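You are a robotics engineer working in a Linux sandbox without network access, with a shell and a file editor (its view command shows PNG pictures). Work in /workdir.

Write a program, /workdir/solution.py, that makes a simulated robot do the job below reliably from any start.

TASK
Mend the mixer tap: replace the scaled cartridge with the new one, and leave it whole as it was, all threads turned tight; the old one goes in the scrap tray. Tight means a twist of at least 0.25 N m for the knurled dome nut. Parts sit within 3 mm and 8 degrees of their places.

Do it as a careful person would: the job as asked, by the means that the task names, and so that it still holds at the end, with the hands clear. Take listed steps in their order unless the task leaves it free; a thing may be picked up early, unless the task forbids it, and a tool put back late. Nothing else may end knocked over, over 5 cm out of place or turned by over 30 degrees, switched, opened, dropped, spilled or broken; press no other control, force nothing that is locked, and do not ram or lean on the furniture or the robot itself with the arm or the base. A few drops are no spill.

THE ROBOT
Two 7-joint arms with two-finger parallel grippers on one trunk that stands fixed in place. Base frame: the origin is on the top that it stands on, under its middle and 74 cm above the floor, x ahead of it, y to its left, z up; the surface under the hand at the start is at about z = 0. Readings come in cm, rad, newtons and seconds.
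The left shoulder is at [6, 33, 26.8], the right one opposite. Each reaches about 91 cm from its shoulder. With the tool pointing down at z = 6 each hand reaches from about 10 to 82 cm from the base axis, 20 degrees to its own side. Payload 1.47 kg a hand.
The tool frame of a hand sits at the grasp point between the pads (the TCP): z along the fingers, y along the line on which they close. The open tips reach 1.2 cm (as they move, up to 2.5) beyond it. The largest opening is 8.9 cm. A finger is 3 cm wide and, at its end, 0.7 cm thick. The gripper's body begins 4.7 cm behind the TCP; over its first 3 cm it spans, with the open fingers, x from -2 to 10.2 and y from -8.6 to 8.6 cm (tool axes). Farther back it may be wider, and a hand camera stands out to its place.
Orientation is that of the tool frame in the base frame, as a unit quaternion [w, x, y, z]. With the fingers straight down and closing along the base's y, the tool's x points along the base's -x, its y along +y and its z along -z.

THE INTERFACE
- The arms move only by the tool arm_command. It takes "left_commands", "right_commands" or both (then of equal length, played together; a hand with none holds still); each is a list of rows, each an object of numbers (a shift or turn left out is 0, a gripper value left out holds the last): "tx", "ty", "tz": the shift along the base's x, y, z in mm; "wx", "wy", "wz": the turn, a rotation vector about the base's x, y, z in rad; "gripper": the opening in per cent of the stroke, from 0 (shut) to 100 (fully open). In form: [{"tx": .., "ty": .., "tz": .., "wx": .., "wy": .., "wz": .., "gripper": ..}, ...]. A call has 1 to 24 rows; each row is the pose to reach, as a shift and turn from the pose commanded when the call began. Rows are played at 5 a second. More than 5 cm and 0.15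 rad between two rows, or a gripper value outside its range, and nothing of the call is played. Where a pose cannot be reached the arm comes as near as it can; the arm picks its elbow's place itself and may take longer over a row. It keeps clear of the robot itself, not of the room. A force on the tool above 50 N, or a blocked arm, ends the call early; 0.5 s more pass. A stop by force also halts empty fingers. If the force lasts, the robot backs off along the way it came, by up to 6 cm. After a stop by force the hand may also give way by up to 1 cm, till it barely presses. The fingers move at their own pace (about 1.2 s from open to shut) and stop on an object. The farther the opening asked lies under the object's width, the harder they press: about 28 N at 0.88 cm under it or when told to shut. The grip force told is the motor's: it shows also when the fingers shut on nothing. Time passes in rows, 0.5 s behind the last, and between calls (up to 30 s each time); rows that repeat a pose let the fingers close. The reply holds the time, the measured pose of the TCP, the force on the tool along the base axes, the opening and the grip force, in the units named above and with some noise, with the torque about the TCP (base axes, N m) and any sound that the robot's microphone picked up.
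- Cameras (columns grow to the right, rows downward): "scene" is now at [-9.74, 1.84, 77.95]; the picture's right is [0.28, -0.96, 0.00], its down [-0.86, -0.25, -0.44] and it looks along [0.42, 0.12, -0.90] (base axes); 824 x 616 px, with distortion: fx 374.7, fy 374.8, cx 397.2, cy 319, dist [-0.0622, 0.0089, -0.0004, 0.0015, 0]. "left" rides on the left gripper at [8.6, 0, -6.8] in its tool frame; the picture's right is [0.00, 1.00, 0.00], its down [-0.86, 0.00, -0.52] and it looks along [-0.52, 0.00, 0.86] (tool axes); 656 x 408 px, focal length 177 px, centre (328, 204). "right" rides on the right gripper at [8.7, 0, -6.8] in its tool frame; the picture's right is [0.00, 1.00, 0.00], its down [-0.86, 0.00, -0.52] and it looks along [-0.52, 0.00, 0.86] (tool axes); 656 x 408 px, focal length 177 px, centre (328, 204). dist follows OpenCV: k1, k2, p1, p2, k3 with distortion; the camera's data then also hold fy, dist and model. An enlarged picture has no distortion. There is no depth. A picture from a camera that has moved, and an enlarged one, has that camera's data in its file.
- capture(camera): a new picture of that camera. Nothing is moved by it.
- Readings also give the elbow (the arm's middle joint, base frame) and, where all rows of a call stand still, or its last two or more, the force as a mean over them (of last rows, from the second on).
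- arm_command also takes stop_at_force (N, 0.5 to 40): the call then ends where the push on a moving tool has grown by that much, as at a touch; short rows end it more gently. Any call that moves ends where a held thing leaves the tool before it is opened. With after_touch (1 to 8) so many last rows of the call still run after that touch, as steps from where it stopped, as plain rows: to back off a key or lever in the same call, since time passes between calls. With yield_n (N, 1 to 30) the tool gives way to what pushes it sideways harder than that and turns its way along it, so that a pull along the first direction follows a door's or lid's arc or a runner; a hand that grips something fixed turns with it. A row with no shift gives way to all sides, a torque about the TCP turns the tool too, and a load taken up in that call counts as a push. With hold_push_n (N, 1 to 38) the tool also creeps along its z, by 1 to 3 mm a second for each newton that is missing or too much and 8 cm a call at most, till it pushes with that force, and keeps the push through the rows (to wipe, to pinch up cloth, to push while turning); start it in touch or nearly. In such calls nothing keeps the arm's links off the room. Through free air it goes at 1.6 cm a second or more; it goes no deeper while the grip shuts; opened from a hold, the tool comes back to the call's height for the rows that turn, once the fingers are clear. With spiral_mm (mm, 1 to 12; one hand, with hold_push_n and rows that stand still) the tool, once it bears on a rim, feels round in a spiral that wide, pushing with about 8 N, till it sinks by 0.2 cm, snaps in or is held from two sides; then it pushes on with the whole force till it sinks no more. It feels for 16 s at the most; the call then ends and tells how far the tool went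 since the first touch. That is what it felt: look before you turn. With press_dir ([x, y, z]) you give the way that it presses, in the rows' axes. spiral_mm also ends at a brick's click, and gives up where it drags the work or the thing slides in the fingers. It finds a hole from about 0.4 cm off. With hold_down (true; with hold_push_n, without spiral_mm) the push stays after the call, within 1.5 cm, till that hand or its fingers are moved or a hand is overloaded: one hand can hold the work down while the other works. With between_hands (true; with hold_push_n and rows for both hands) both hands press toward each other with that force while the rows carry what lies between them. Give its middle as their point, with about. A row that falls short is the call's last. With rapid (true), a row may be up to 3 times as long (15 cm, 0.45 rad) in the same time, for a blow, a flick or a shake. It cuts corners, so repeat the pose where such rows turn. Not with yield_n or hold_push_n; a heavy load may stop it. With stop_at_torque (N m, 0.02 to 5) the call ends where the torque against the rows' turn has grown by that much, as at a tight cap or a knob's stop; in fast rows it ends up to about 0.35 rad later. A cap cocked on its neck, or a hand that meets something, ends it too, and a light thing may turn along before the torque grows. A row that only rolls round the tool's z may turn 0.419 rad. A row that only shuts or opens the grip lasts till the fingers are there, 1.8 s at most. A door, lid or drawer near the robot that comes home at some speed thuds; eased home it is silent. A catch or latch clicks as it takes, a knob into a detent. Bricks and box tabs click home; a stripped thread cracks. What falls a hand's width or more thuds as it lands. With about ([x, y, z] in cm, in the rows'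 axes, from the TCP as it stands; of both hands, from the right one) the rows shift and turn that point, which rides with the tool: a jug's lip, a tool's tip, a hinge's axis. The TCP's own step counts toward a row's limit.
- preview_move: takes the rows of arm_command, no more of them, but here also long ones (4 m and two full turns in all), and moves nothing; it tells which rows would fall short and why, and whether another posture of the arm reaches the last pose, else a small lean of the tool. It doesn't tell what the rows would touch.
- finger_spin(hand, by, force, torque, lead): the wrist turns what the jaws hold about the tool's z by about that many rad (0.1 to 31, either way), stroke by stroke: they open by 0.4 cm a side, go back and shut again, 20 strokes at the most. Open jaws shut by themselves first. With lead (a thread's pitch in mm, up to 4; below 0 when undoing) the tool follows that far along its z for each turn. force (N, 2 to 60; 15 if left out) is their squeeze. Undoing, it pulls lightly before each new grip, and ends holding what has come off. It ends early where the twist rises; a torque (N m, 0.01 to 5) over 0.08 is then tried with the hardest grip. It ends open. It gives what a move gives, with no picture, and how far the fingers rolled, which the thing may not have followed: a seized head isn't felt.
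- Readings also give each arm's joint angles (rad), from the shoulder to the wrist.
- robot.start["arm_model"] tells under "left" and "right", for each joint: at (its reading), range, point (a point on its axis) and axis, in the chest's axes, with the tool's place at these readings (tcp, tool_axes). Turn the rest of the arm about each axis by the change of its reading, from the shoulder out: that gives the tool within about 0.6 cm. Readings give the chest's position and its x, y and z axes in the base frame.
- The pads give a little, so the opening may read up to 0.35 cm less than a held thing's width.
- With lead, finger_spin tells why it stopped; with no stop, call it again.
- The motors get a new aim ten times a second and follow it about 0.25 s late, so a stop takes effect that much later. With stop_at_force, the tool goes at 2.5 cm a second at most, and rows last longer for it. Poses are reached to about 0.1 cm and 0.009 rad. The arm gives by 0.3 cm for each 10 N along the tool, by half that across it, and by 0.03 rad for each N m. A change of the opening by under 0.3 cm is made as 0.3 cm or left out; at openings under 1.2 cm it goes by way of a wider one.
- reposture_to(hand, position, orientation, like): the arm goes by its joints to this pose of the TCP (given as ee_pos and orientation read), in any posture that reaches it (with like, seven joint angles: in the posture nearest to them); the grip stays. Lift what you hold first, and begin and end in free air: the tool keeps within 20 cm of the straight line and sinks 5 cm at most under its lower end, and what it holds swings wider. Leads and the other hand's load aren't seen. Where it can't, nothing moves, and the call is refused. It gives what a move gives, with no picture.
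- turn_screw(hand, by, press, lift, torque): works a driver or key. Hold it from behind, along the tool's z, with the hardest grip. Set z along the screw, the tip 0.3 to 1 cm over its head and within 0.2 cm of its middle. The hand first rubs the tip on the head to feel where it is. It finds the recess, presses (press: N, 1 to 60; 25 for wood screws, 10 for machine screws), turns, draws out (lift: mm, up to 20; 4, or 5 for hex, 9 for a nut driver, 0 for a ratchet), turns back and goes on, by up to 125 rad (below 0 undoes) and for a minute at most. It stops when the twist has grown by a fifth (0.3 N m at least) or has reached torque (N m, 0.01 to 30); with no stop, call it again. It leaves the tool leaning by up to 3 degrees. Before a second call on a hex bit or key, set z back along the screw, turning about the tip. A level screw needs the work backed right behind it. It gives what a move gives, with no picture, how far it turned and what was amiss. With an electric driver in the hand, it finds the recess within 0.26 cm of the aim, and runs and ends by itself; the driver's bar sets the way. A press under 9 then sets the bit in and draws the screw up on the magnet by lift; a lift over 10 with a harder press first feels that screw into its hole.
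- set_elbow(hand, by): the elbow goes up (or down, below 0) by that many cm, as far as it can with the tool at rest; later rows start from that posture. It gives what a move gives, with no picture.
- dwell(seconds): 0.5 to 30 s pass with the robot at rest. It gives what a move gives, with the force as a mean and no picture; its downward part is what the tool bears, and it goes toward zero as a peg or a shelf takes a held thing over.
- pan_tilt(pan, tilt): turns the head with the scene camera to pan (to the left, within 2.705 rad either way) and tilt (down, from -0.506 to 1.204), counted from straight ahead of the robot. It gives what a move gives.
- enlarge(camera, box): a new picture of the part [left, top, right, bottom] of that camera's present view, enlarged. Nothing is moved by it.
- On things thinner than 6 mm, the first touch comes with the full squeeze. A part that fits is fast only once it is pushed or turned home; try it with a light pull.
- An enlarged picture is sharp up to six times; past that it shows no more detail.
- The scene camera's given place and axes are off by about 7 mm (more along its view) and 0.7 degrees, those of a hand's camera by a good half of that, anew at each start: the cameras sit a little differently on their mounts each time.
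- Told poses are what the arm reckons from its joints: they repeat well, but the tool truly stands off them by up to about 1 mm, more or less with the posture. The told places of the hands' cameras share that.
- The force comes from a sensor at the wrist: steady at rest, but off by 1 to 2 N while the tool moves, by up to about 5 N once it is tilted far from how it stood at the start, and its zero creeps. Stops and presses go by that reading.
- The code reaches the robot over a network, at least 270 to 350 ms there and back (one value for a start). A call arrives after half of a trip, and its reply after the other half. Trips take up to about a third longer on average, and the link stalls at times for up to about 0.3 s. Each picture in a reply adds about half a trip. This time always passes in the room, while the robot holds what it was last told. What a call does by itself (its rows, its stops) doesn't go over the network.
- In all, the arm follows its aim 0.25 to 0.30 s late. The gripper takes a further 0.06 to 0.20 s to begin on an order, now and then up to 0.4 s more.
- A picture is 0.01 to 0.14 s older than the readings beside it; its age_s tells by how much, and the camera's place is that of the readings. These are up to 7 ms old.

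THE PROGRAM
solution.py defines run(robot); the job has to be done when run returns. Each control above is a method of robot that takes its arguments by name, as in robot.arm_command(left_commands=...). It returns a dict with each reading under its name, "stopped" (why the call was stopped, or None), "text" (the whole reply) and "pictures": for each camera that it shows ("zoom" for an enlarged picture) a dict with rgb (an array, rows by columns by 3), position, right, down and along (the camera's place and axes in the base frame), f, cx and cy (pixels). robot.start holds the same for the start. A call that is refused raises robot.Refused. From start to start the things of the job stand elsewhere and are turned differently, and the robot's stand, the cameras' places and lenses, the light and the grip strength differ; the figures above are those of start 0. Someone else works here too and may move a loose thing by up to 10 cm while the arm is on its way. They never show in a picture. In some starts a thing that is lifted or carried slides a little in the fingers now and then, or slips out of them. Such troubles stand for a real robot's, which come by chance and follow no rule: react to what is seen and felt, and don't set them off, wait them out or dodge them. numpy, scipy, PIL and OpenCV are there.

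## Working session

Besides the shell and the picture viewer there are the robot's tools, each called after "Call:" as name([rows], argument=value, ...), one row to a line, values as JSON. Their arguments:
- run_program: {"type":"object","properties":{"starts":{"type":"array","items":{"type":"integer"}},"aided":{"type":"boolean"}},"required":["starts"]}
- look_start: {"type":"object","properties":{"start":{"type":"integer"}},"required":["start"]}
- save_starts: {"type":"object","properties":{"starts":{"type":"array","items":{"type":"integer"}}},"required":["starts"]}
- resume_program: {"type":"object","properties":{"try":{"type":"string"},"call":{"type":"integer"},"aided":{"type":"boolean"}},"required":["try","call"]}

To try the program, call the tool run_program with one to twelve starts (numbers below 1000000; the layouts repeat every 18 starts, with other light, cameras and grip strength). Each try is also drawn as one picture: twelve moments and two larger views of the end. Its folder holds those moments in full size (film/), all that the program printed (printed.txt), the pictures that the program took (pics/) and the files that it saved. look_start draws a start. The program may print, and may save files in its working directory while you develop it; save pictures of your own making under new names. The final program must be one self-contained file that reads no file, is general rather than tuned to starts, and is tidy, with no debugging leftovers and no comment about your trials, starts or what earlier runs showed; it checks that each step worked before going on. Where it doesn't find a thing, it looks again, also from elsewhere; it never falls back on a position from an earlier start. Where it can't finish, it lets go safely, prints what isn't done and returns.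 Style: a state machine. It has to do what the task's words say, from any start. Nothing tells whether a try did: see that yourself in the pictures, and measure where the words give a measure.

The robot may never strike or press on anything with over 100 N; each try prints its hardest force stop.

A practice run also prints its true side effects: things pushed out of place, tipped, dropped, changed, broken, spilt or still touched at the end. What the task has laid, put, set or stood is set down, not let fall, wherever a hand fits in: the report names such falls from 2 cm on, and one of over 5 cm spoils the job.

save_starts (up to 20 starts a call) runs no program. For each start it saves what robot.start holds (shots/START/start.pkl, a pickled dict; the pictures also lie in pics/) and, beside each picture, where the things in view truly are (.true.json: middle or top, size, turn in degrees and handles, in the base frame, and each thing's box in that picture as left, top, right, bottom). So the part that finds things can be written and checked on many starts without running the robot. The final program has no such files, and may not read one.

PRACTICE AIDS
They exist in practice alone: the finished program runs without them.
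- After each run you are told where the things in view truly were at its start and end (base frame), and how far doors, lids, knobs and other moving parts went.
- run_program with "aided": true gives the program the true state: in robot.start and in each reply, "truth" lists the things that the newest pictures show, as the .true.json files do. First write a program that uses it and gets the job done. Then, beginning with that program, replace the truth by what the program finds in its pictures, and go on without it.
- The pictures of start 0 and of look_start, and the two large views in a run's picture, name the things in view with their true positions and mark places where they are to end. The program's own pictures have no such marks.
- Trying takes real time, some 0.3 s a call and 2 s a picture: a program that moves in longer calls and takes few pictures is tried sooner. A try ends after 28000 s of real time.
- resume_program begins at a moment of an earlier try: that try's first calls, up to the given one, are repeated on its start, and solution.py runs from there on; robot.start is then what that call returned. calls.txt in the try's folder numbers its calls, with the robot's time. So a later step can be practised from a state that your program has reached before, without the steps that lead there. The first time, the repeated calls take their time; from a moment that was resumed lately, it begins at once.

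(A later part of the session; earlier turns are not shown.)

```bash
cd /workdir; cat src/f_eyes.py src/h_job.py
```

```text
# ---------------------------------------------------------------- seeing

CAMERAS = ("scene", "left", "right")
SEARCH_STEP = {"leaflet": 2.0, "whole": 1.0, "tray": 1.0}
MISTAKEN_TURNS = {"old": range(30, 180, 30), "new": range(30, 180, 30), "tray": [90]}
CREDIBLE, SURE, CERTAIN = 0.45, 0.58, 0.7


class Sighting(NamedTuple):
    merit: float
    pose: np.ndarray


class Eyes:
    """Takes pictures and measures the things in them."""

    def __init__(self, link, room):
        self.link, self.room = link, room
        self.arms = {arm.side: arm for arm in room.arms}
        self.first = dict(link.pictures)
        self.mounts = {side: inverse(arm.pose) @ camera_pose(self.first[side]) for side, arm in self.arms.items()}
        self.corrections = dict.fromkeys(CAMERAS, np.eye(4))
        self.calibrated = set()

    def wide(self, camera):
        if camera not in self.link.pictures:
            self.link.pictures[camera] = self.link.call("capture", camera=camera)["pictures"][camera]
        return View(self.link.pictures[camera], self.corrections[camera])

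    def foreseen(self, side, tool):
        """The geometry of a hand camera's view with the tool at a pose."""
        return View(self.first[side], self.corrections[side], tool @ self.mounts[side])

    def close_up(self, camera, points, margin):
        """An enlarged view of some points with a margin round them."""
        view = self.wide(camera) if camera == "scene" else self.foreseen(camera, self.arms[camera].pose)
        pixels = np.clip(view.project(points), 0, view.size)
        spans = np.ptp(pixels, axis=0) / 2 + margin * view.scale(points.mean(0))
        half = view.size * np.clip((spans / view.size).max(), 1 / 12, 0.5)
        if half[0] > 0.4 * view.size[0]:
            return self.wide(camera)
        centre = np.clip((pixels.max(0) + pixels.min(0)) / 2, half, view.size - half)
        reply = self.link.call("enlarge", camera=camera, box=np.r_[centre - half, centre + half].tolist())
        return View(reply["pictures"]["zoom"], self.corrections[camera])

    def examine(self, name, camera, guess):
        """What a close-up shows of a thing near a guess."""
        view = self.close_up(camera, carry(guess, SHAPES[name].corners), 2.0)
        sight = self.on_the_tap if name in PARTS and self.room.over_tap(guess) else self.on_the_table
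        merit, pose = sight(name, view, guess)
        alike = [pose @ turn(z=angle) for angle in ALIKE_TURNS.get(name, [0])]
        return Sighting(merit, min(alike, key=lambda each: apart(each, guess)[1]))

    def on_the_table(self, name, view, guess):
        shape, step, hidden = SHAPES[name], SEARCH_STEP.get(name, 0.5), self.room.hider(name)
        search = Search(view, shape, hidden)

        def merit(fit):
            return fit.support * search.tint(fit.pose)[0]

        offsets = step * np.arange(-4, 5)
        places = self.room.ground(carry(guess, shape.middle) + grid(offsets, offsets, [0]), name)
        starts = [pose for _, pose in search.best_in(RESTS[name], places, step)]
        level = (0.8 * step, 0.8 * step, 0.2 if name in ("whole", "leaflet") else 0.06, 0.01, 0.01, 0.1)
        fit = best_fit(shape, view, starts, [level], hidden, lambda each: merit(each) * each.count ** 0.25)
        starts = [fit.pose @ turn(z=np.radians(angle)) for angle in (0, *MISTAKEN_TURNS.get(name, ()))]
        spreads = [level] + [(0.4, 0.4, 0.3, 0.15, 0.15, 0.1)] * (name in PARTS)
        fit = best_fit(shape, view, starts, spreads, hidden, merit)
        return Sighting(merit(fit) ** (2 if shape.chrome else 1), fit.pose)

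    def on_the_tap(self, name, view, guess):
        def merit(fit):
            return fit.support ** 2 * min(1.0, fit.count / 50)

        slack, seat = 0.02 if view.scale(place_of(guess)) > 20 else 0.5, self.room.seat(name)
        bases = [seat @ shift(z=height) for height in np.arange(0, 3.1, 0.75)]
        bases += [guess] * (apart(guess, seat)[0] > 0.8)
        turns = np.radians({"lever": (0, -25, 25), "nut": [0]}.get(name, (0, 45, 90, 135)))
        spreads = [(slack, slack, 0.35, 0, 0, 0.15), (0.2, 0.2, 0.2, 0.05, 0.05, 0.1), (0.4, 0.4, 0.4, 0.2, 0.2, 0.1)]
        starts = [base @ turn(z=angle) for base in bases for angle in turns]
        fit = best_fit(SHAPES[name], view, starts, spreads, self.room.hider(name), merit)
        return Sighting(merit(fit), fit.pose)

    def seek(self, name, near):
        """The best sighting of a thing in the present views of all cameras; near is where it was last, or None."""
        step, guesses = SEARCH_STEP.get(name, 0.5), []
        places = self.room.ground(self.room.open_mat(step), name)
        if name in PARTS and near is not None and self.room.over_tap(near, 8):
            guesses += [(-2.0, (side, self.room.seat(name))) for side in self.calibrated]
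        for camera in CAMERAS:
            search = Search(self.wide(camera), SHAPES[name], self.room.hider(name))
            trust = 0.1 * (camera in self.calibrated) - 0.05 * (camera == "scene")
            guesses += [(-score - trust, (camera, pose))
                        for score, pose in search.guesses(RESTS[name], places, step, 5) if score > 0.25]
        best = Sighting(0.0, np.eye(4))
        for camera, pose in cheapest(guesses)[:4]:
            best = max(best, self.examine(name, camera, pose), key=lambda sighting: sighting.merit)
            if best.merit > CERTAIN:
                break
        return best

    def scan(self, name, view):
        """A search for a part in what a view shows of the table."""
        hidden = self.room.hider(name)
        return Search(view, SHAPES[name], lambda _, points: hidden(view, points) | (self.room.mat.margin(points) == 0))

    def oddest(self, scans, tried):
        """The place, but for some, where several scans show most of what may be a lost part; or None."""
        around_tap = carry(self.room.poses["tap"], grid(np.arange(-6, 7), np.arange(-12, 7), np.arange(4, 19, 1.5)))
        places = np.r_[self.room.open_mat(0.5) + [0, 0, 2], around_tap]
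        for place in tried:
            places = places[np.linalg.norm((places - place)[:, :2], axis=1) > 5]
        oddness = sum(scan.oddness(3.0)[scan.view.cells(places)] for scan in scans) - 0.02 * places[:, 2]
        return places[oddness.argmax()] if oddness.max() > 0.3 else None

    def has_sight_of(self, arm, name):
        """Whether nothing stands between a hand's camera and a thing."""
        points = carry(self.room.poses[name], SHAPES[name].points)
        return self.room.hider(name)(self.foreseen(arm.side, arm.pose), points).mean() < 0.4

    def shows_mat(self, side, points):
        """Whether a hand's camera sees the mat at those of some points that it can see."""
        view = self.wide(side)
        pixels = view.project(points)
        seen = view.shows(pixels) & ~self.room.hider()(view, points)
        return (view.sample(view.colours["green"], pixels)[seen] < 0.5).sum() < 0.12 * len(points)

    def measure_load(self, arm):
        """Measures how a part lies between the fingers; tells whether that could be seen."""
        name = arm.held
        view = self.close_up(arm.side, carry(arm.load_pose, SHAPES[name].corners), 1.5)
        tool = view.told @ inverse(self.mounts[arm.side])
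        twist = 0.03 if name == "lever" else 0.0
        spreads = [(0.04, 0.02, 0.3, 0, 0.005, twist), (0.25, 0.04, 0.25, 0.01, 0.08, twist),
                   (0.5, 0.04, 0.5, 0.02, 0.25, twist)]
        fit = best_fit(SHAPES[name], view, [tool @ inverse(arm.hold.tool)], spreads, self.room.hider(name),
                       lambda fit: fit.support, tool @ shift(z=1.3))
        if fit.support > CREDIBLE:
            arm.hold = arm.hold._replace(tool=inverse(fit.pose) @ tool)
        return fit.support > CREDIBLE

    def calibrate(self, side, shape, shots):
        """Finds the error of a camera's mount from some (view, hider) of the tap, and gives the tap's pose."""
        first = standing(*self.room.poses["tap"][:2, 3], 0, yaw_of(self.room.poses["tap"]))
        poses = [Fit(shape, view, first, (1.0, 1.0, 0.5, 0.01, 0.01, 0.04), hidden).pose for view, hidden in shots]
        errors, spread = np.zeros(10), np.array([0.4, 0.4, 0.4, 0.01, 0.01, 0.01, 2.0, 2.0, 0.03, 0.1])

        def misses(trial):
            for trace in traces:
                trace.view.correct(shift(*trial[:3]) @ turn(*trial[3:6]))
            return np.concatenate([(trace.offsets(first @ standing(*trial[6:])) - targets) * weights * 4 / trace.noise
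                                   for trace, (targets, weights) in zip(traces, matches)] + [trial / spread])

        for slack in (0.1, 0.08, 0.04):
            traces = [Trace(view, shape, pose, hidden, 4 * slack) for (view, hidden), pose in zip(shots, poses)]
            matches = [trace.nearest(np.zeros(len(trace.points)), slack) for trace in traces]
            errors = least_squares(misses, errors, x_scale=spread, loss="soft_l1").x
            misses(errors)
            poses = [first @ standing(*errors[6:])] * len(shots)
        if ramp(np.concatenate([weights for _, weights in matches]), 0.2, 0.5).mean() < 0.55:
            raise Setback("the views of the tap do not agree")
        self.corrections[side] = shift(*errors[:3]) @ turn(*errors[3:6])
        self.calibrated.add(side)
        return poses[0]


# ---------------------------------------------------------------- the job

MOST_VISITS = 7
STEPS = {"survey": "finding the things", "measure_tap": "measuring the tap", "remove_lever": "taking the lever off",
         "remove_nut": "undoing the dome nut", "scrap_old": "putting the scaled cartridge in the tray",
         "fit_cartridge": "fitting the new cartridge", "fit_nut": "setting the dome nut on",
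         "tighten_nut": "tightening the dome nut", "fit_lever": "setting the lever on",
         "latch_lever": "pressing the lever home", "inspect": "the last look"}


class Job:
    """A state machine: each state is a method that does one step, checks it and names the next state."""

    def __init__(self, robot):
        self.link = Link(robot)
        self.room = Room([Arm(self.link, side) for side in ("right", "left")])
        self.eyes = Eyes(self.link, self.room)
        self.hands = Hands(self.link, self.room, self.eyes)
        self.mended = False

    @property
    def arm(self):
        return self.hands.main

    def run(self):
        state, visits, shaken = "survey", Counter(), False
        while state != "done" and visits[state] < MOST_VISITS:
            visits[state] += 1
            try:
                if shaken:
                    self.take_stock()
                state, shaken = getattr(self, state)(), False
            except Setback as setback:
                print(f"Setback in {STEPS[state]}: {setback}.")
                shaken = True
            except Impasse as impasse:
                print(f"Giving up in {STEPS[state]}: {impasse}.")
                break
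        self.withdraw()
        if state == "done":
            print("The tap is mended.")
        else:
            print("Not done:", "; ".join(list(STEPS.values())[list(STEPS).index(state):]))

    def empty(self, arm):
        """Lets go of a part where it sits on the tap, else sets it down on the mat."""
        pose = arm.load_pose
        if self.room.over_tap(pose) and pose[2, 3] < SEAT_HEIGHT[arm.held] + 0.8:
            self.hands.release(arm)
        else:
            self.hands.lift(arm)
            self.hands.park(arm, erect=False)

    def take_stock(self):
        """After a setback: empties the hands and finds the things that have gone."""
        for arm in self.room.arms:
            self.hands.back_away(arm)
            if arm.held:
                self.empty(arm)
        for name in (*PARTS, "tray") if "tap" in self.room.poses else ():
            if name not in self.room.poses:
                self.hands.find(name)

    def withdraw(self):
        """Leaves both hands empty and clear of the things."""
        for arm in self.room.arms:
            try:
                if arm.held:
                    self.empty(arm)
            except (Setback, Impasse):
                if arm.held:
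                    arm.line(shift(z=-arm.aim[2, 3]) @ arm.aim, 0.5, stop_at_force=4)
                    arm.held = None
                    arm.grip(arm.opening + SPARE_OPENING)
            if arm.aim[2, 3] < 30:
                arm.line(shift(z=30 - arm.aim[2, 3]) @ arm.aim, stop_at_force=10)

    def fetch_to_fit(self, name):
        """Takes a part in a grip with which it can be fitted, holds it over the tap and lowers it till it touches."""
        def rate(grip):
            return next(self.room.seatings(self.arm, name, grip), [None])[0] if grip.square else None

        self.hands.fetch(name, rate)
        rim = CLEAR_HEIGHT[name] - SEAT_HEIGHT[name]
        seat = self.hands.bring_over(self.arm, self.room.seatings(self.arm, name, self.arm.hold), rim + 1.5)
        return self.hands.lower(self.arm, seat, rim + 0.6)

    def take_nut_to_turn(self):
        """Grips the nut on the tap where the hand has room to roll both ways."""
        def rate(grip):
            tools = [self.room.poses["nut"] @ grip.tool @ turn(z=roll) for roll in (-0.8, -0.4, 0.4, 0.8)]
            return sum(3 for tool in tools if self.room.strain(self.arm, tool, grip.width + 1.1, ["nut"]) is None)

        if not self.hands.take(self.arm, "nut", lambda grip: rate(grip) if grip.square else None):
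            raise Setback("the dome nut is out of reach")

    def height_left(self, name):
        return self.arm.load_pose[2, 3] - SEAT_HEIGHT[name]

    def feel_for_hole(self):
        stopped = self.arm.play([self.arm.aim] * 3, hold_push_n=8, spiral_mm=3)
        self.hands.check(self.arm, stopped if "left the tool" in (stopped or "") else None)

    def let_go_and_look(self, name):
        self.hands.release(self.arm)
        self.hands.find(name, self.arm)

    def sits(self, name, up):
        return self.room.on_tap(name) and self.room.misfit(name).within(up)

    # the states

    def survey(self):
        room = self.room
        for camera in CAMERAS:
            room.mat.add(self.eyes.wide(camera))
        for name in ("leaflet", "whole", "tray", "new"):
            if name not in room.poses:
                self.hands.find(name)
        room.set_tap(room.poses.pop("whole"))
        return "measure_tap"

    def measure_tap(self):
        room = self.room
        work = [place_of(room.poses[name]) for name in ("tap", "tap", "tap", "tray", "new")]
        self.hands.main, idle = sorted(room.arms, key=lambda arm: sum(
            max(0, 25 - reach, reach - 58) + 0.01 * abs(reach - 40) for reach, _ in map(arm.polar, work)))
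        self.hands.retire(idle, work)
        room.set_tap(self.hands.calibrate(self.arm, "whole"))
        self.hands.look_at("leaflet", 34)
        return "remove_lever"

    def remove_lever(self):
        if self.room.on_tap("lever"):
            self.hands.fetch("lever", lambda grip: 0.0 if grip.square else 10.0)
            self.hands.park(self.arm)
        return "remove_nut"

    def remove_nut(self):
        if self.room.on_tap("nut"):
            self.take_nut_to_turn()
            if not Strokes(self.hands, 1).undo():
                self.let_go_and_look("nut")
                raise Setback("the dome nut is still on its thread")
            self.hands.lift(self.arm)
            self.hands.park(self.arm)
        return "scrap_old"

    def scrap_old(self):
        room, arm = self.room, self.arm

        def placings(grip):
            pose = level_stance("old", room.poses["old"] if "old" in room.poses else arm.load_pose)
            return room.placings(arm, "old", grip, pose, room.tray_spots(), 0.5)

        if not room.in_tray("old"):
            self.hands.fetch("old", lambda grip: next(placings(grip), [None])[0])
            for _ in range(3):
                tray = room.poses["tray"]
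                pose = self.hands.bring_over(arm, placings(arm.hold), 7.5)
                sighting = self.eyes.examine("tray", arm.side, tray)
                if sighting.merit < CREDIBLE:
                    room.last_seen["tray"] = room.poses.pop("tray")
                    raise Setback("the scrap tray is not where it was")
                room.poses["tray"] = sighting.pose
                if apart(tray, sighting.pose)[0] < 0.5:
                    break
            self.hands.set_down(arm, pose)
            if not room.in_tray("old"):
                raise Setback("the scaled cartridge is not in the tray")
        return "inspect" if self.mended else "fit_cartridge"

    def fit_cartridge(self):
        if not self.sits("new", 0.2):
            if self.fetch_to_fit("new") > 2.6:
                self.feel_for_hole()
            if self.height_left("new") > 2.6:
                raise Setback("the new cartridge does not find the bore")
            self.hands.press(self.arm, lambda push: push > 25 and self.height_left("new") < 0.15)
            self.let_go_and_look("new")
            if not self.sits("new", 0.2):
                raise Setback("the new cartridge is not down in its seat")
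        return "fit_nut"

    def fit_nut(self):
        if not self.sits("nut", 0.8):
            if self.fetch_to_fit("nut") > 0.85:
                self.feel_for_hole()
            self.let_go_and_look("nut")
            if not self.sits("nut", 0.8):
                raise Setback("the dome nut does not sit square on its thread")
        return "tighten_nut"

    def tighten_nut(self):
        room = self.room
        room.poses["nut"] = shift(z=room.misfit("nut").up) @ room.seat("nut")
        self.take_nut_to_turn()
        twist = Strokes(self.hands, -1).tighten()
        self.let_go_and_look("nut")
        if twist < ENOUGH_TWIST or not self.sits("nut", 0.35):
            print("The dome nut did not run down tight; it is taken off again.")
            return "remove_nut"
        print(f"The dome nut withstands {twist:.2f} N m.")
        return "fit_lever"

    def fit_lever(self):
        if not self.sits("lever", 0.6):
            if self.fetch_to_fit("lever") > 1.0:
                self.feel_for_hole()
            self.let_go_and_look("lever")
            if not self.sits("lever", 0.6):
                raise Setback("the lever does not sit on the stem")
        return "latch_lever"

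    def latch_lever(self):
        room, arm = self.room, self.arm
        top = room.seat("lever") @ shift(z=2.56 + tip_reach(0))
        tools = cheapest((strain if strain is None else strain + abs(np.sin(yaw)), tool)
                         for yaw in np.radians(range(0, 360, 30)) for tool in [top @ turn(z=yaw) @ DOWN]
                         for strain in [room.strain(arm, tool, 0, ["lever"])])
        if not self.hands.travel_to_any(arm, [shift(z=2.5) @ tool for tool in tools]):
            raise Setback("the lever is out of reach")
        arm.grip(0)
        self.link.sounds.clear()
        if self.hands.feel(arm, shift(z=-3.0) @ arm.aim, 3):
            self.hands.press(arm, lambda push: self.link.heard("snap"))
        self.hands.move(arm, shift(z=2.5) @ arm.aim)
        arm.grip(STROKE)
        self.hands.find("lever", arm)
        if not (self.link.heard("snap") or self.lever_holds()) or not self.sits("lever", 0.2):
            return "fit_lever"
        self.mended = True
        return "inspect"

    def lever_holds(self):
        """Tries the lever with a light pull."""
        if not self.hands.take(self.arm, "lever", lambda grip: 0.0 if grip.square else None):
            raise Setback("the lever is out of reach")
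        start, zero = self.arm.aim, self.arm.force_at_rest()
        for rise in np.arange(0.04, 0.3, 0.04):
            self.arm.play([shift(z=rise) @ start] * 3)
            pull = zero[2] - self.arm.force[2]
            if pull > 3.5:
                break
        self.hands.feel(self.arm, start, 8, step=0.1)
        self.let_go_and_look("lever")
        return pull > 3.5 and not self.link.heard("pop")

    def inspect(self):
        self.hands.look_at("old", 22)
        sighting = self.eyes.examine("tray", self.arm.side, self.room.poses["tray"])
        if sighting.merit > CREDIBLE:
            self.room.poses["tray"] = sighting.pose
        return "done" if self.room.in_tray("old") else "scrap_old"


def run(robot):
    Job(robot).run()
```

```bash
cd /workdir; cat src/g_hands.py
```

```text
# ---------------------------------------------------------------- handling

TRIES = 12
MOST_PUSH = 40.0
GIVE = 0.013


class Hands:
    """What the arms can do: go about, look for things, take parts, set them down and press them."""

    def __init__(self, link, room, eyes):
        self.link, self.room, self.eyes = link, room, eyes
        self.main, self.missed = room.arms[0], []

    # going about

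    def check(self, arm, stopped=None):
        """Raises a setback where the load has gone or a move met something."""
        if arm.held and (arm.opening < arm.hold.width - 0.55 or "left the tool" in (stopped or "")):
            name = arm.held
            self.link.call("dwell", seconds=2.0)
            if arm.opening < 0.4:
                self.room.last_seen[name], arm.held, arm.hold = arm.load_pose, None, None
                raise Setback(f"the {NAMES[name]} slipped out of the fingers")
            arm.hold = arm.hold._replace(width=arm.opening, square=False)
            raise Setback(f"the {NAMES[name]} shifted in the fingers")
        if stopped:
            raise Setback(f"a move was stopped: {stopped}")

    def move(self, arm, goal, step=3.0, **options):
        self.check(arm, arm.line(goal, step, **options))

    def feel(self, arm, goal, force, step=0.3):
        """Moves slowly toward a pose; tells whether something was met on the way."""
        stopped = arm.line(goal, step, stop_at_force=force)
        met = "as much as was asked" in (stopped or "")
        self.check(arm, None if met else stopped)
        return met

    def settle(self, arm, joints=None):
        gap = self.room.gap(moved_balls(arm.aim, arm.end_balls(arm.opening)))
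        arm.settle(np.clip(gap / 2, 0.15, 1.5), joints)
        self.check(arm)

    def travel(self, arm, goal, opening=None, then=()):
        """Takes a hand to a pose, if there is a clear way and it can then go on to some more poses."""
        legs = self.room.path(arm, goal, max(arm.opening, opening or 0))
        if legs is None or not arm.can_follow([*legs[0], *legs[1], *then], opening):
            return False
        for leg in legs:
            while stage := self.room.stage(arm, leg):
                self.check(arm, arm.play(stage, opening))
                self.settle(arm)
                leg = leg[len(stage):]
        if apart(arm.pose, goal)[0] > 0.5:
            raise Setback("the arm fell short of its goal")
        return True

    def travel_to_any(self, arm, goals, opening=None):
        return any(self.travel(arm, goal, opening) for goal in itertools.islice(goals, TRIES))

    def back_away(self, arm):
        """Shifts or rolls a hand that cannot be raised, toward where it has more room."""
        room, balls, guard = self.room, arm.end_balls(arm.opening), guard_balls(arm.opening)

        def room_over(tool):
            rising = np.vstack([moved_balls(shift(z=rise) @ tool, balls) for rise in (2, 4, 6, 9, 12)])
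            return room.gap(rising), room.robot_gap(arm, moved_balls(tool, balls), moved_balls(tool, guard))

        for _ in range(6):
            least = min(0.0, room.gap(moved_balls(arm.aim, balls)) - 0.05)
            if arm.aim[2, 3] > 30 or (room_over(arm.aim)[0] > least and arm.can_follow([shift(z=8) @ arm.aim])):
                return
            tools = [shift(*step) @ arm.aim for step in circle(1.5, count=8)]
            tools += [arm.aim @ turn(z=roll) for roll in (-0.4, 0.4)]
            tools = [tool for tool in tools if room.gap(moved_balls(tool, balls)) > least] + [arm.aim]
            arm.line(max(tools, key=lambda tool: np.minimum(room_over(tool), (0.5, 9)).sum()), 0.5, stop_at_force=5)

    def retire(self, arm, places):
        """Takes an arm up and out of the way of work at some places."""
        for tool, joints in self.room.retreats(arm, places)[:TRIES]:
            if self.travel(arm, tool, STROKE):
                self.settle(arm, joints)
                return

    # looking

    def go_look(self, arm, points, rolls, stand):
        """Brings a hand's camera to where it sees some points, at one of some rolls and near a stand from them."""
        centre, hidden = points.mean(0) * [1, 1, 0], self.room.hider(without=arm)
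        options = []
        for (rank, roll), change in itertools.product(enumerate(rolls), grid((0, -6, 6, 14), (0, -6, 6), (0, 4, 9))):
            tool = standing(*centre, arm.polar(centre)[1] + roll) @ shift(*change + stand) @ DOWN
            strain = self.room.strain(arm, tool, STROKE)
            if strain is not None and self.room.gap(moved_balls(tool, hand_balls(STROKE))) > 3:
                view = self.eyes.foreseen(arm.side, tool)
                seen = view.shows(view.project(points), 15) & ~hidden(view, points)
                options.append((strain + 8 * (1 - seen.mean()) + 0.2 * rank + 0.15 * np.linalg.norm(change), tool))
        return self.travel_to_any(arm, cheapest(options), STROKE)

    def outlooks(self, near):
        """Moves the cameras to one outlook after another, at first round a pose if there is one."""
        yield
        height = 28 if {"tap", "leaflet"} <= self.room.poses.keys() else 36
        other = self.room.other(self.main)
        areas = [] if near is None else [(self.main, place_of(near))]
        areas += [(arm, arm.shoulder + circle(32, count=6)[i]) for i in (0, 1, -1) for arm in (self.main, other)]
        for arm, centre in areas:
            self.link.call("pan_tilt", pan=float(np.arctan2(centre[1], centre[0] + 10)), tilt=1.1)
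            for roll in (0.0, 2.0, -2.0):
                points = self.room.ground(centre + np.r_[circle(8, count=8), circle(16, count=8)], "tap")
                if self.go_look(arm, points + [0, 0, 1.5], roll + np.array([0, 0.4, -0.4]), [10, 0, height]):
                    if height > 30:
                        self.room.mat.add(self.eyes.wide(arm.side))
                    yield
            if arm is other:
                self.retire(arm, [self.main.shoulder + [25, 0, 0], [25, 0, 0]])

    def inspect(self, name, pose, height):
        """What the working hand's camera shows of a thing near a pose, from a good place at some height."""
        self.room.poses[name], points = pose, carry(pose, SHAPES[name].points[::4])
        try:
            placed = self.go_look(self.main, points, np.radians([0, 45, -45, 90, -90, 135, -135]), [6, 0, height])
        finally:
            self.room.last_seen[name] = self.room.poses.pop(name)
        merit, pose = self.eyes.examine(name, self.main.side, pose)
        return Sighting(merit if placed else 0.7 * merit, pose)

    def look_round(self, name, place, scans):
        """What the working hand's camera shows of a part near a place from several sides, or else in some scans."""
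        points, closer = place + np.r_[circle(7, count=8), circle(2, count=8)], []
        for roll in (-2.0, 0.0, 2.0):
            if self.go_look(self.main, points, roll + np.array([0, 0.5, -0.5]), [4, 0, 25]):
                closer.append(self.eyes.scan(name, self.eyes.close_up(self.main.side, points, 1.5)))
        searches = (closer + scans[::-1])[:3]
        swarm = Swarm(name, searches, place)
        return Sighting(swarm.merit * (len(searches) > 1), swarm.pose)

    def hunt(self, name, near):
        """Finds a lost part, however it lies: whatever shows that is not accounted for is looked at from all round."""
        sighting, scans, tried = self.eyes.seek(name, near), [], []
        leads = [carry(sighting.pose, SHAPES[name].middle)] * bool(sighting.merit > 0.8 * CREDIBLE)
        if leads and (sighting := self.inspect(name, sighting.pose, 24)).merit > SURE:
            return sighting.pose
        for count, _ in enumerate(self.outlooks(near)):
            scans.append(self.eyes.scan(name, self.eyes.wide(self.main.side)))
            if count == 3:
                leads.append(place_of(self.room.seat("nut")))
            place = leads.pop() if leads else self.eyes.oddest(scans[-4:], tried) if count else None
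            if place is not None:
                sighting = self.look_round(name, place, scans)
                if sighting.merit > CREDIBLE:
                    return sighting.pose
                tried.append(place)
        raise Impasse(f"the {NAMES[name]} is nowhere to be seen")

    def search(self, name, near):
        """Looks for a thing everywhere and from many places."""
        if name in PARTS and self.main.side in self.eyes.calibrated:
            return self.hunt(name, near)
        for count, _ in enumerate(self.outlooks(near)):
            sighting = self.eyes.seek(name, near)
            if sighting.merit > max(CREDIBLE, 0.6 - 0.05 * count):
                return sighting.pose
        raise Impasse(f"the {NAMES[name]} is nowhere to be seen")

    def find(self, name, arm=None):
        """Measures a thing with an arm's camera where it should be, or else searches for it."""
        room = self.room
        expected = room.last_seen[name] = room.poses.pop(name, room.last_seen.get(name))
        sighting = self.eyes.examine(name, arm.side, expected) if arm else Sighting(0.0, expected)
        room.poses[name] = sighting.pose if sighting.merit > CREDIBLE else self.search(name, expected)

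    def look_at(self, name, height):
        """Takes the working hand to a good view of a thing, and measures it anew."""
        expected = self.room.poses[name]
        sighting = self.inspect(name, expected, height)
        self.room.poses[name] = sighting.pose if sighting.merit > CREDIBLE else self.search(name, expected)

    def calibrate(self, arm, name):
        """Looks at the tap from all round with an arm's camera to learn how that is mounted; gives the tap's pose."""
        tap, shots = self.room.poses["tap"], []
        points = carry(tap, SHAPES[name].points[::3])
        for roll, stand in ((-1.9, (-2, 4, 23)), (-0.6, (5, -4, 25)), (0.6, (-2, -4, 23)), (1.9, (5, 4, 25))):
            if self.go_look(arm, points, roll + np.array([0, 0.3, -0.3, 0.6, -0.6]), stand):
                hidden = self.room.hider(*("tap", *PARTS) if name == "whole" else ["tap"])
                for area in (circle(8, 1.0), circle(3, SHAPES[name].corners[:, 2].max() - 1.5)):
                    shots.append((self.eyes.close_up(arm.side, carry(tap, area), 1.5), hidden))
        if len(shots) < 4:
            raise Setback("the tap cannot be seen from enough sides")
        return self.eyes.calibrate(arm.side, SHAPES[name], shots)

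    # taking

    def take(self, arm, name, rate):
        """Grips a part in the way that rates best, after a last look at it; tells whether there was a way."""
        for attempt in range(5):
            expected = self.room.poses[name]
            grips = (grip for grip in self.room.grips(arm, name, rate) if grip.square or self.untried(expected @ grip.tool))
            for grip in itertools.islice(grips, TRIES):
                tool = expected @ grip.tool
                if self.travel(arm, tool @ shift(z=-HOVER), grip.width + SPARE_OPENING, then=[tool]):
                    break
            else:
                return False
            seated = self.room.on_tap(name) and self.room.misfit(name).aside < 1e-6
            if not seated and tilt_of(expected) < 0.45 and (attempt == 0 or (attempt == 1 and self.eyes.has_sight_of(arm, name))):
                self.find(name, arm)
            distance, angle = apart(tool, self.room.poses[name] @ grip.tool)
            if distance < 0.6 and angle < 0.15 and apart(arm.aim, tool)[0] < HOVER + 1:
                self.close_on(arm, name, grip)
                return True
        raise Setback(f"the {NAMES[name]} is not where it was seen")

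    def untried(self, tool):
        return all(distance > 1.0 or angle > 0.3 for distance, angle in (apart(tool, each) for each in self.missed))

    def close_on(self, arm, name, grip):
        tool = self.room.poses[name] @ grip.tool
        self.move(arm, tool @ shift(z=-HOVER))
        met = self.feel(arm, tool, 6, step=1.0) and apart(arm.pose, tool)[0] > 0.25
        if not met:
            arm.grip(0)
        self.room.last_seen[name] = self.room.poses.pop(name)
        if met or not -0.4 < arm.opening - grip.width < (0.4 if grip.square else 0.6):
            self.missed.append(tool)
            arm.grip(grip.width + SPARE_OPENING)
            self.move(arm, tool @ shift(z=-HOVER))
            raise Setback(f"the fingers missed the {NAMES[name]}")
        arm.held, arm.hold = name, grip

    def lift(self, arm):
        """Raises the load, gently while it is on the tap."""
        name, pose = arm.held, arm.load_pose
        rise = CLEAR_HEIGHT[name] + 0.5 - pose[2, 3] if self.room.over_tap(pose) else 0.0
        if rise > 0 and self.feel(arm, shift(z=rise) @ arm.aim, 10 if name == "nut" else MOST_PUSH):
            raise Setback(f"the {NAMES[name]} does not come off")
        self.move(arm, shift(z=1.0 if rise > 0 else 2.5) @ arm.aim, 1.0)

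    # setting down

    def bring_over(self, arm, options, height):
        """Carries the load to some height over the best of some (strain, pose) within reach; gives that pose."""
        ranked = enumerate(itertools.islice(options, 3 * TRIES))
        for pose in cheapest((strain + 0.1 * rank, pose) for rank, (strain, pose) in ranked)[:TRIES]:
            tool = pose @ arm.hold.tool
            if self.travel(arm, shift(z=height) @ tool, then=[tool]):
                return pose
        raise Setback(f"there is no way to bring the {NAMES[arm.held]} to its place")

    def lower(self, arm, pose, free):
        """Lowers the load to a pose till it touches, by feel from some height on; gives the height that is left."""
        self.eyes.measure_load(arm)
        tool = pose @ arm.hold.tool
        self.move(arm, shift(z=max(free, arm.aim[2, 3] - tool[2, 3])) @ tool)
        self.move(arm, shift(z=free) @ tool)
        self.feel(arm, shift(z=-1.0) @ tool, 4)
        return arm.pose[2, 3] - tool[2, 3]

    def release(self, arm):
        """Opens the fingers and draws the hand back."""
        name, opening = arm.held, arm.opening + SPARE_OPENING
        self.room.poses[name], arm.held, arm.hold = arm.load_pose, None, None
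        arm.grip(opening)
        self.move(arm, arm.aim @ shift(z=-HOVER), 1.5)

    def set_down(self, arm, pose):
        name = arm.held
        if self.lower(arm, pose, 1.2) > 0.8:
            raise Setback(f"something is in the way of the {NAMES[name]}")
        self.release(arm)
        self.find(name, arm)

    def park(self, arm, erect=True):
        """Sets the load on a bare place where the working hand can take it: as upright as can be, or as it lies."""
        name, grip = arm.held, arm.hold
        upright, level = stance(name, grip), level_stance(name, arm.load_pose)
        keep_level = upright is None or (not erect and clears_ground(level @ grip.tool, grip.width))
        pose = level if keep_level else upright
        spots = self.room.free_spots(self.main, name)
        for _ in range(4):
            placed = self.bring_over(arm, self.room.placings(arm, name, grip, pose, spots, 2.5), 7.5)
            under = carry(placed, SHAPES[name].corners[::3]) * [1, 1, 0]
            if self.eyes.shows_mat(arm.side, (under[:, None] + circle(1.5, count=4)).reshape(-1, 3)):
                self.set_down(arm, placed)
                return
            spots = [spot for spot in spots if np.linalg.norm(spot[:2] - placed[:2, 3]) > 10]
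        raise Setback(f"there is no bare place for the {NAMES[name]}")

    # getting a part into the right grip

    def fetch(self, name, rate):
        """Takes a part up in the working hand, after standing it elsewhere or otherwise as long as no grip rates."""
        for _ in range(6):
            if self.take(self.main, name, rate):
                self.lift(self.main)
                return
            self.rearrange(name)
        raise Setback(f"the {NAMES[name]} cannot be got into the right grip")

    def rearrange(self, name):
        def rate(grip):
            pose = stance(name, grip)
            return None if pose is None else 8 * tilt_of(pose) + 4 * carry(pose, SHAPES[name].middle)[2]

        if self.take(self.main, name, rate):
            self.lift(self.main)
            self.park(self.main)
            return
        other = self.room.other(self.main)
        places = [place_of(self.room.poses[each]) for each in ("tap", name)]
        self.retire(self.main, places)
        try:
            if other.side not in self.eyes.calibrated:
                self.calibrate(other, "tap")
            if not self.take(other, name, rate):
                raise Setback(f"the {NAMES[name]} lies where no hand can take it")
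            self.lift(other)
            self.park(other)
        finally:
            if not other.held:
                self.retire(other, [place_of(pose) for pose in self.room.poses.values()])

    # pressing

    def press(self, arm, enough):
        """Pushes down step by step, giving way sideways, till enough(push) holds or the push is as hard as is safe."""
        zero, felt = arm.force_at_rest(), np.zeros(3)
        for _ in range(30):
            if enough(felt[2]) or felt[2] > MOST_PUSH:
                break
            sink = np.clip(0.03 * (MOST_PUSH + 2 - felt[2]), 0.05, 0.25 if arm.held else 0.12)
            self.check(arm, arm.play([shift(*GIVE * felt[:2], -sink) @ arm.aim] * 3))
            felt = arm.force - zero
        self.check(arm, arm.play([arm.pose] * 3))


# ---------------------------------------------------------------- turning the nut

PITCH, THREAD_LENGTH = 0.15, 0.6
MOST_TURNING = 45.0
SNUG_TWIST, ENOUGH_TWIST, FULL_TWIST = 0.1, 0.32, 0.42


class Strokes:
    """Turns the nut in the working hand by rolls of the wrist, following its thread, with a new grip for each roll."""

    def __init__(self, hands, way):
        self.hands, self.arm, self.way = hands, hands.main, way
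        self.axis, self.opening, self.done, self.turned = self.arm.aim, self.arm.opening + 1.1, 0.0, 0.0
        self.first, self.last = -self.room_to_roll(-way), self.room_to_roll(way)

    def room_to_roll(self, way):
        arm, room, tools = self.arm, self.hands.room, []
        rolls = way * np.arange(0.2, 5.5, 0.2)
        rolled = [self.axis @ turn(z=-roll) for roll in rolls if abs(arm.roll(self.axis) + roll) < 2.55]
        for tool, joints in zip(rolled, arm.course(rolled)):
            if room.strain(arm, tool, self.opening) is None or room.link_gap(arm, joints) < 0.3:
                break
            tools.append(tool)
        while tools and not arm.can_follow(tools, self.opening):
            del tools[-2:]
        return 0.2 * len(tools)

    def pose(self, done, turned):
        """The tool's pose when a stroke has gone so far, and the nut has been turned by so much in all."""
        rise = min(THREAD_LENGTH, turned * PITCH / (2 * np.pi))
        return shift(z=self.way * rise) @ self.axis @ turn(z=-self.way * done)

    def roll(self, goal, step, **options):
        """Rolls the wrist to a place in the stroke, with the nut if it is held; tells whether the twist stopped it."""
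        if self.last - self.first < 0.55:
            raise Setback("the hand has no room to turn the dome nut")
        held, middle = bool(self.arm.held), (self.first + self.last) / 2
        gains = np.linspace(0, goal - self.done, 2 + int(abs(goal - self.done) / step))[1:]
        stopped = self.arm.play([self.pose(self.done + gain, self.turned + held * gain) for gain in gains], **options)
        done = middle + wrapped(self.way * (yaw_of(self.arm.aim) - yaw_of(self.axis)) - middle)
        self.done, self.turned = done, self.turned + held * (done - self.done)
        if stopped == "out of reach":
            self.first, self.last = (self.first, done - 0.25) if gains[0] > 0 else (done + 0.25, self.last)
            return self.roll(np.clip(done, self.first, self.last), step)
        twisted = "torque grew" in (stopped or "")
        self.hands.check(self.arm, None if twisted else stopped)
        return twisted

    def grip_anew(self):
        arm, room, grip = self.arm, self.hands.room, self.arm.hold
        room.poses["nut"], arm.held, arm.hold = arm.load_pose, None, None
        arm.grip(self.opening)
        self.roll(self.first, 0.4)
        arm.grip(0)
        room.last_seen["nut"], arm.held, arm.hold = room.poses.pop("nut"), "nut", grip

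    def undo(self):
        """Turns till a light pull, free of any side load, lifts the nut; tells whether it came to that."""
        arm = self.arm
        while self.turned < MOST_TURNING:
            self.roll(self.last, 0.4)
            self.hands.move(arm, shift(*GIVE * arm.force_at_rest()[:2]) @ arm.aim)
            if not self.hands.feel(arm, shift(z=1.0) @ arm.aim, 8, step=0.1):
                return True
            self.hands.move(arm, self.pose(self.done, self.turned))
            self.grip_anew()
        return False

    def tighten(self):
        """Runs the nut down, then turns on in small steps till it is tight; gives the twist that it withstood."""
        zero = np.median([self.twist_at(self.done) for _ in range(3)])
        while self.turned < MOST_TURNING:
            twisted = self.roll(self.last, 0.07, stop_at_torque=0.2)
            if self.done > self.last - 0.35:
                self.grip_anew()
            elif twisted:
                twists = []
                while len(twists) < 3 or (SNUG_TWIST < np.median(twists[-3:]) < FULL_TWIST and len(twists) < 11):
                    twists.append(self.twist_at(self.done + 0.03) - zero)
                if (twist := np.median(twists[-5:] if len(twists) == 11 else twists[-3:])) > ENOUGH_TWIST:
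                    return twist
        return 0.0

    def twist_at(self, goal):
        self.roll(goal, 0.1)
        return self.arm.reading("moment")[2]
```

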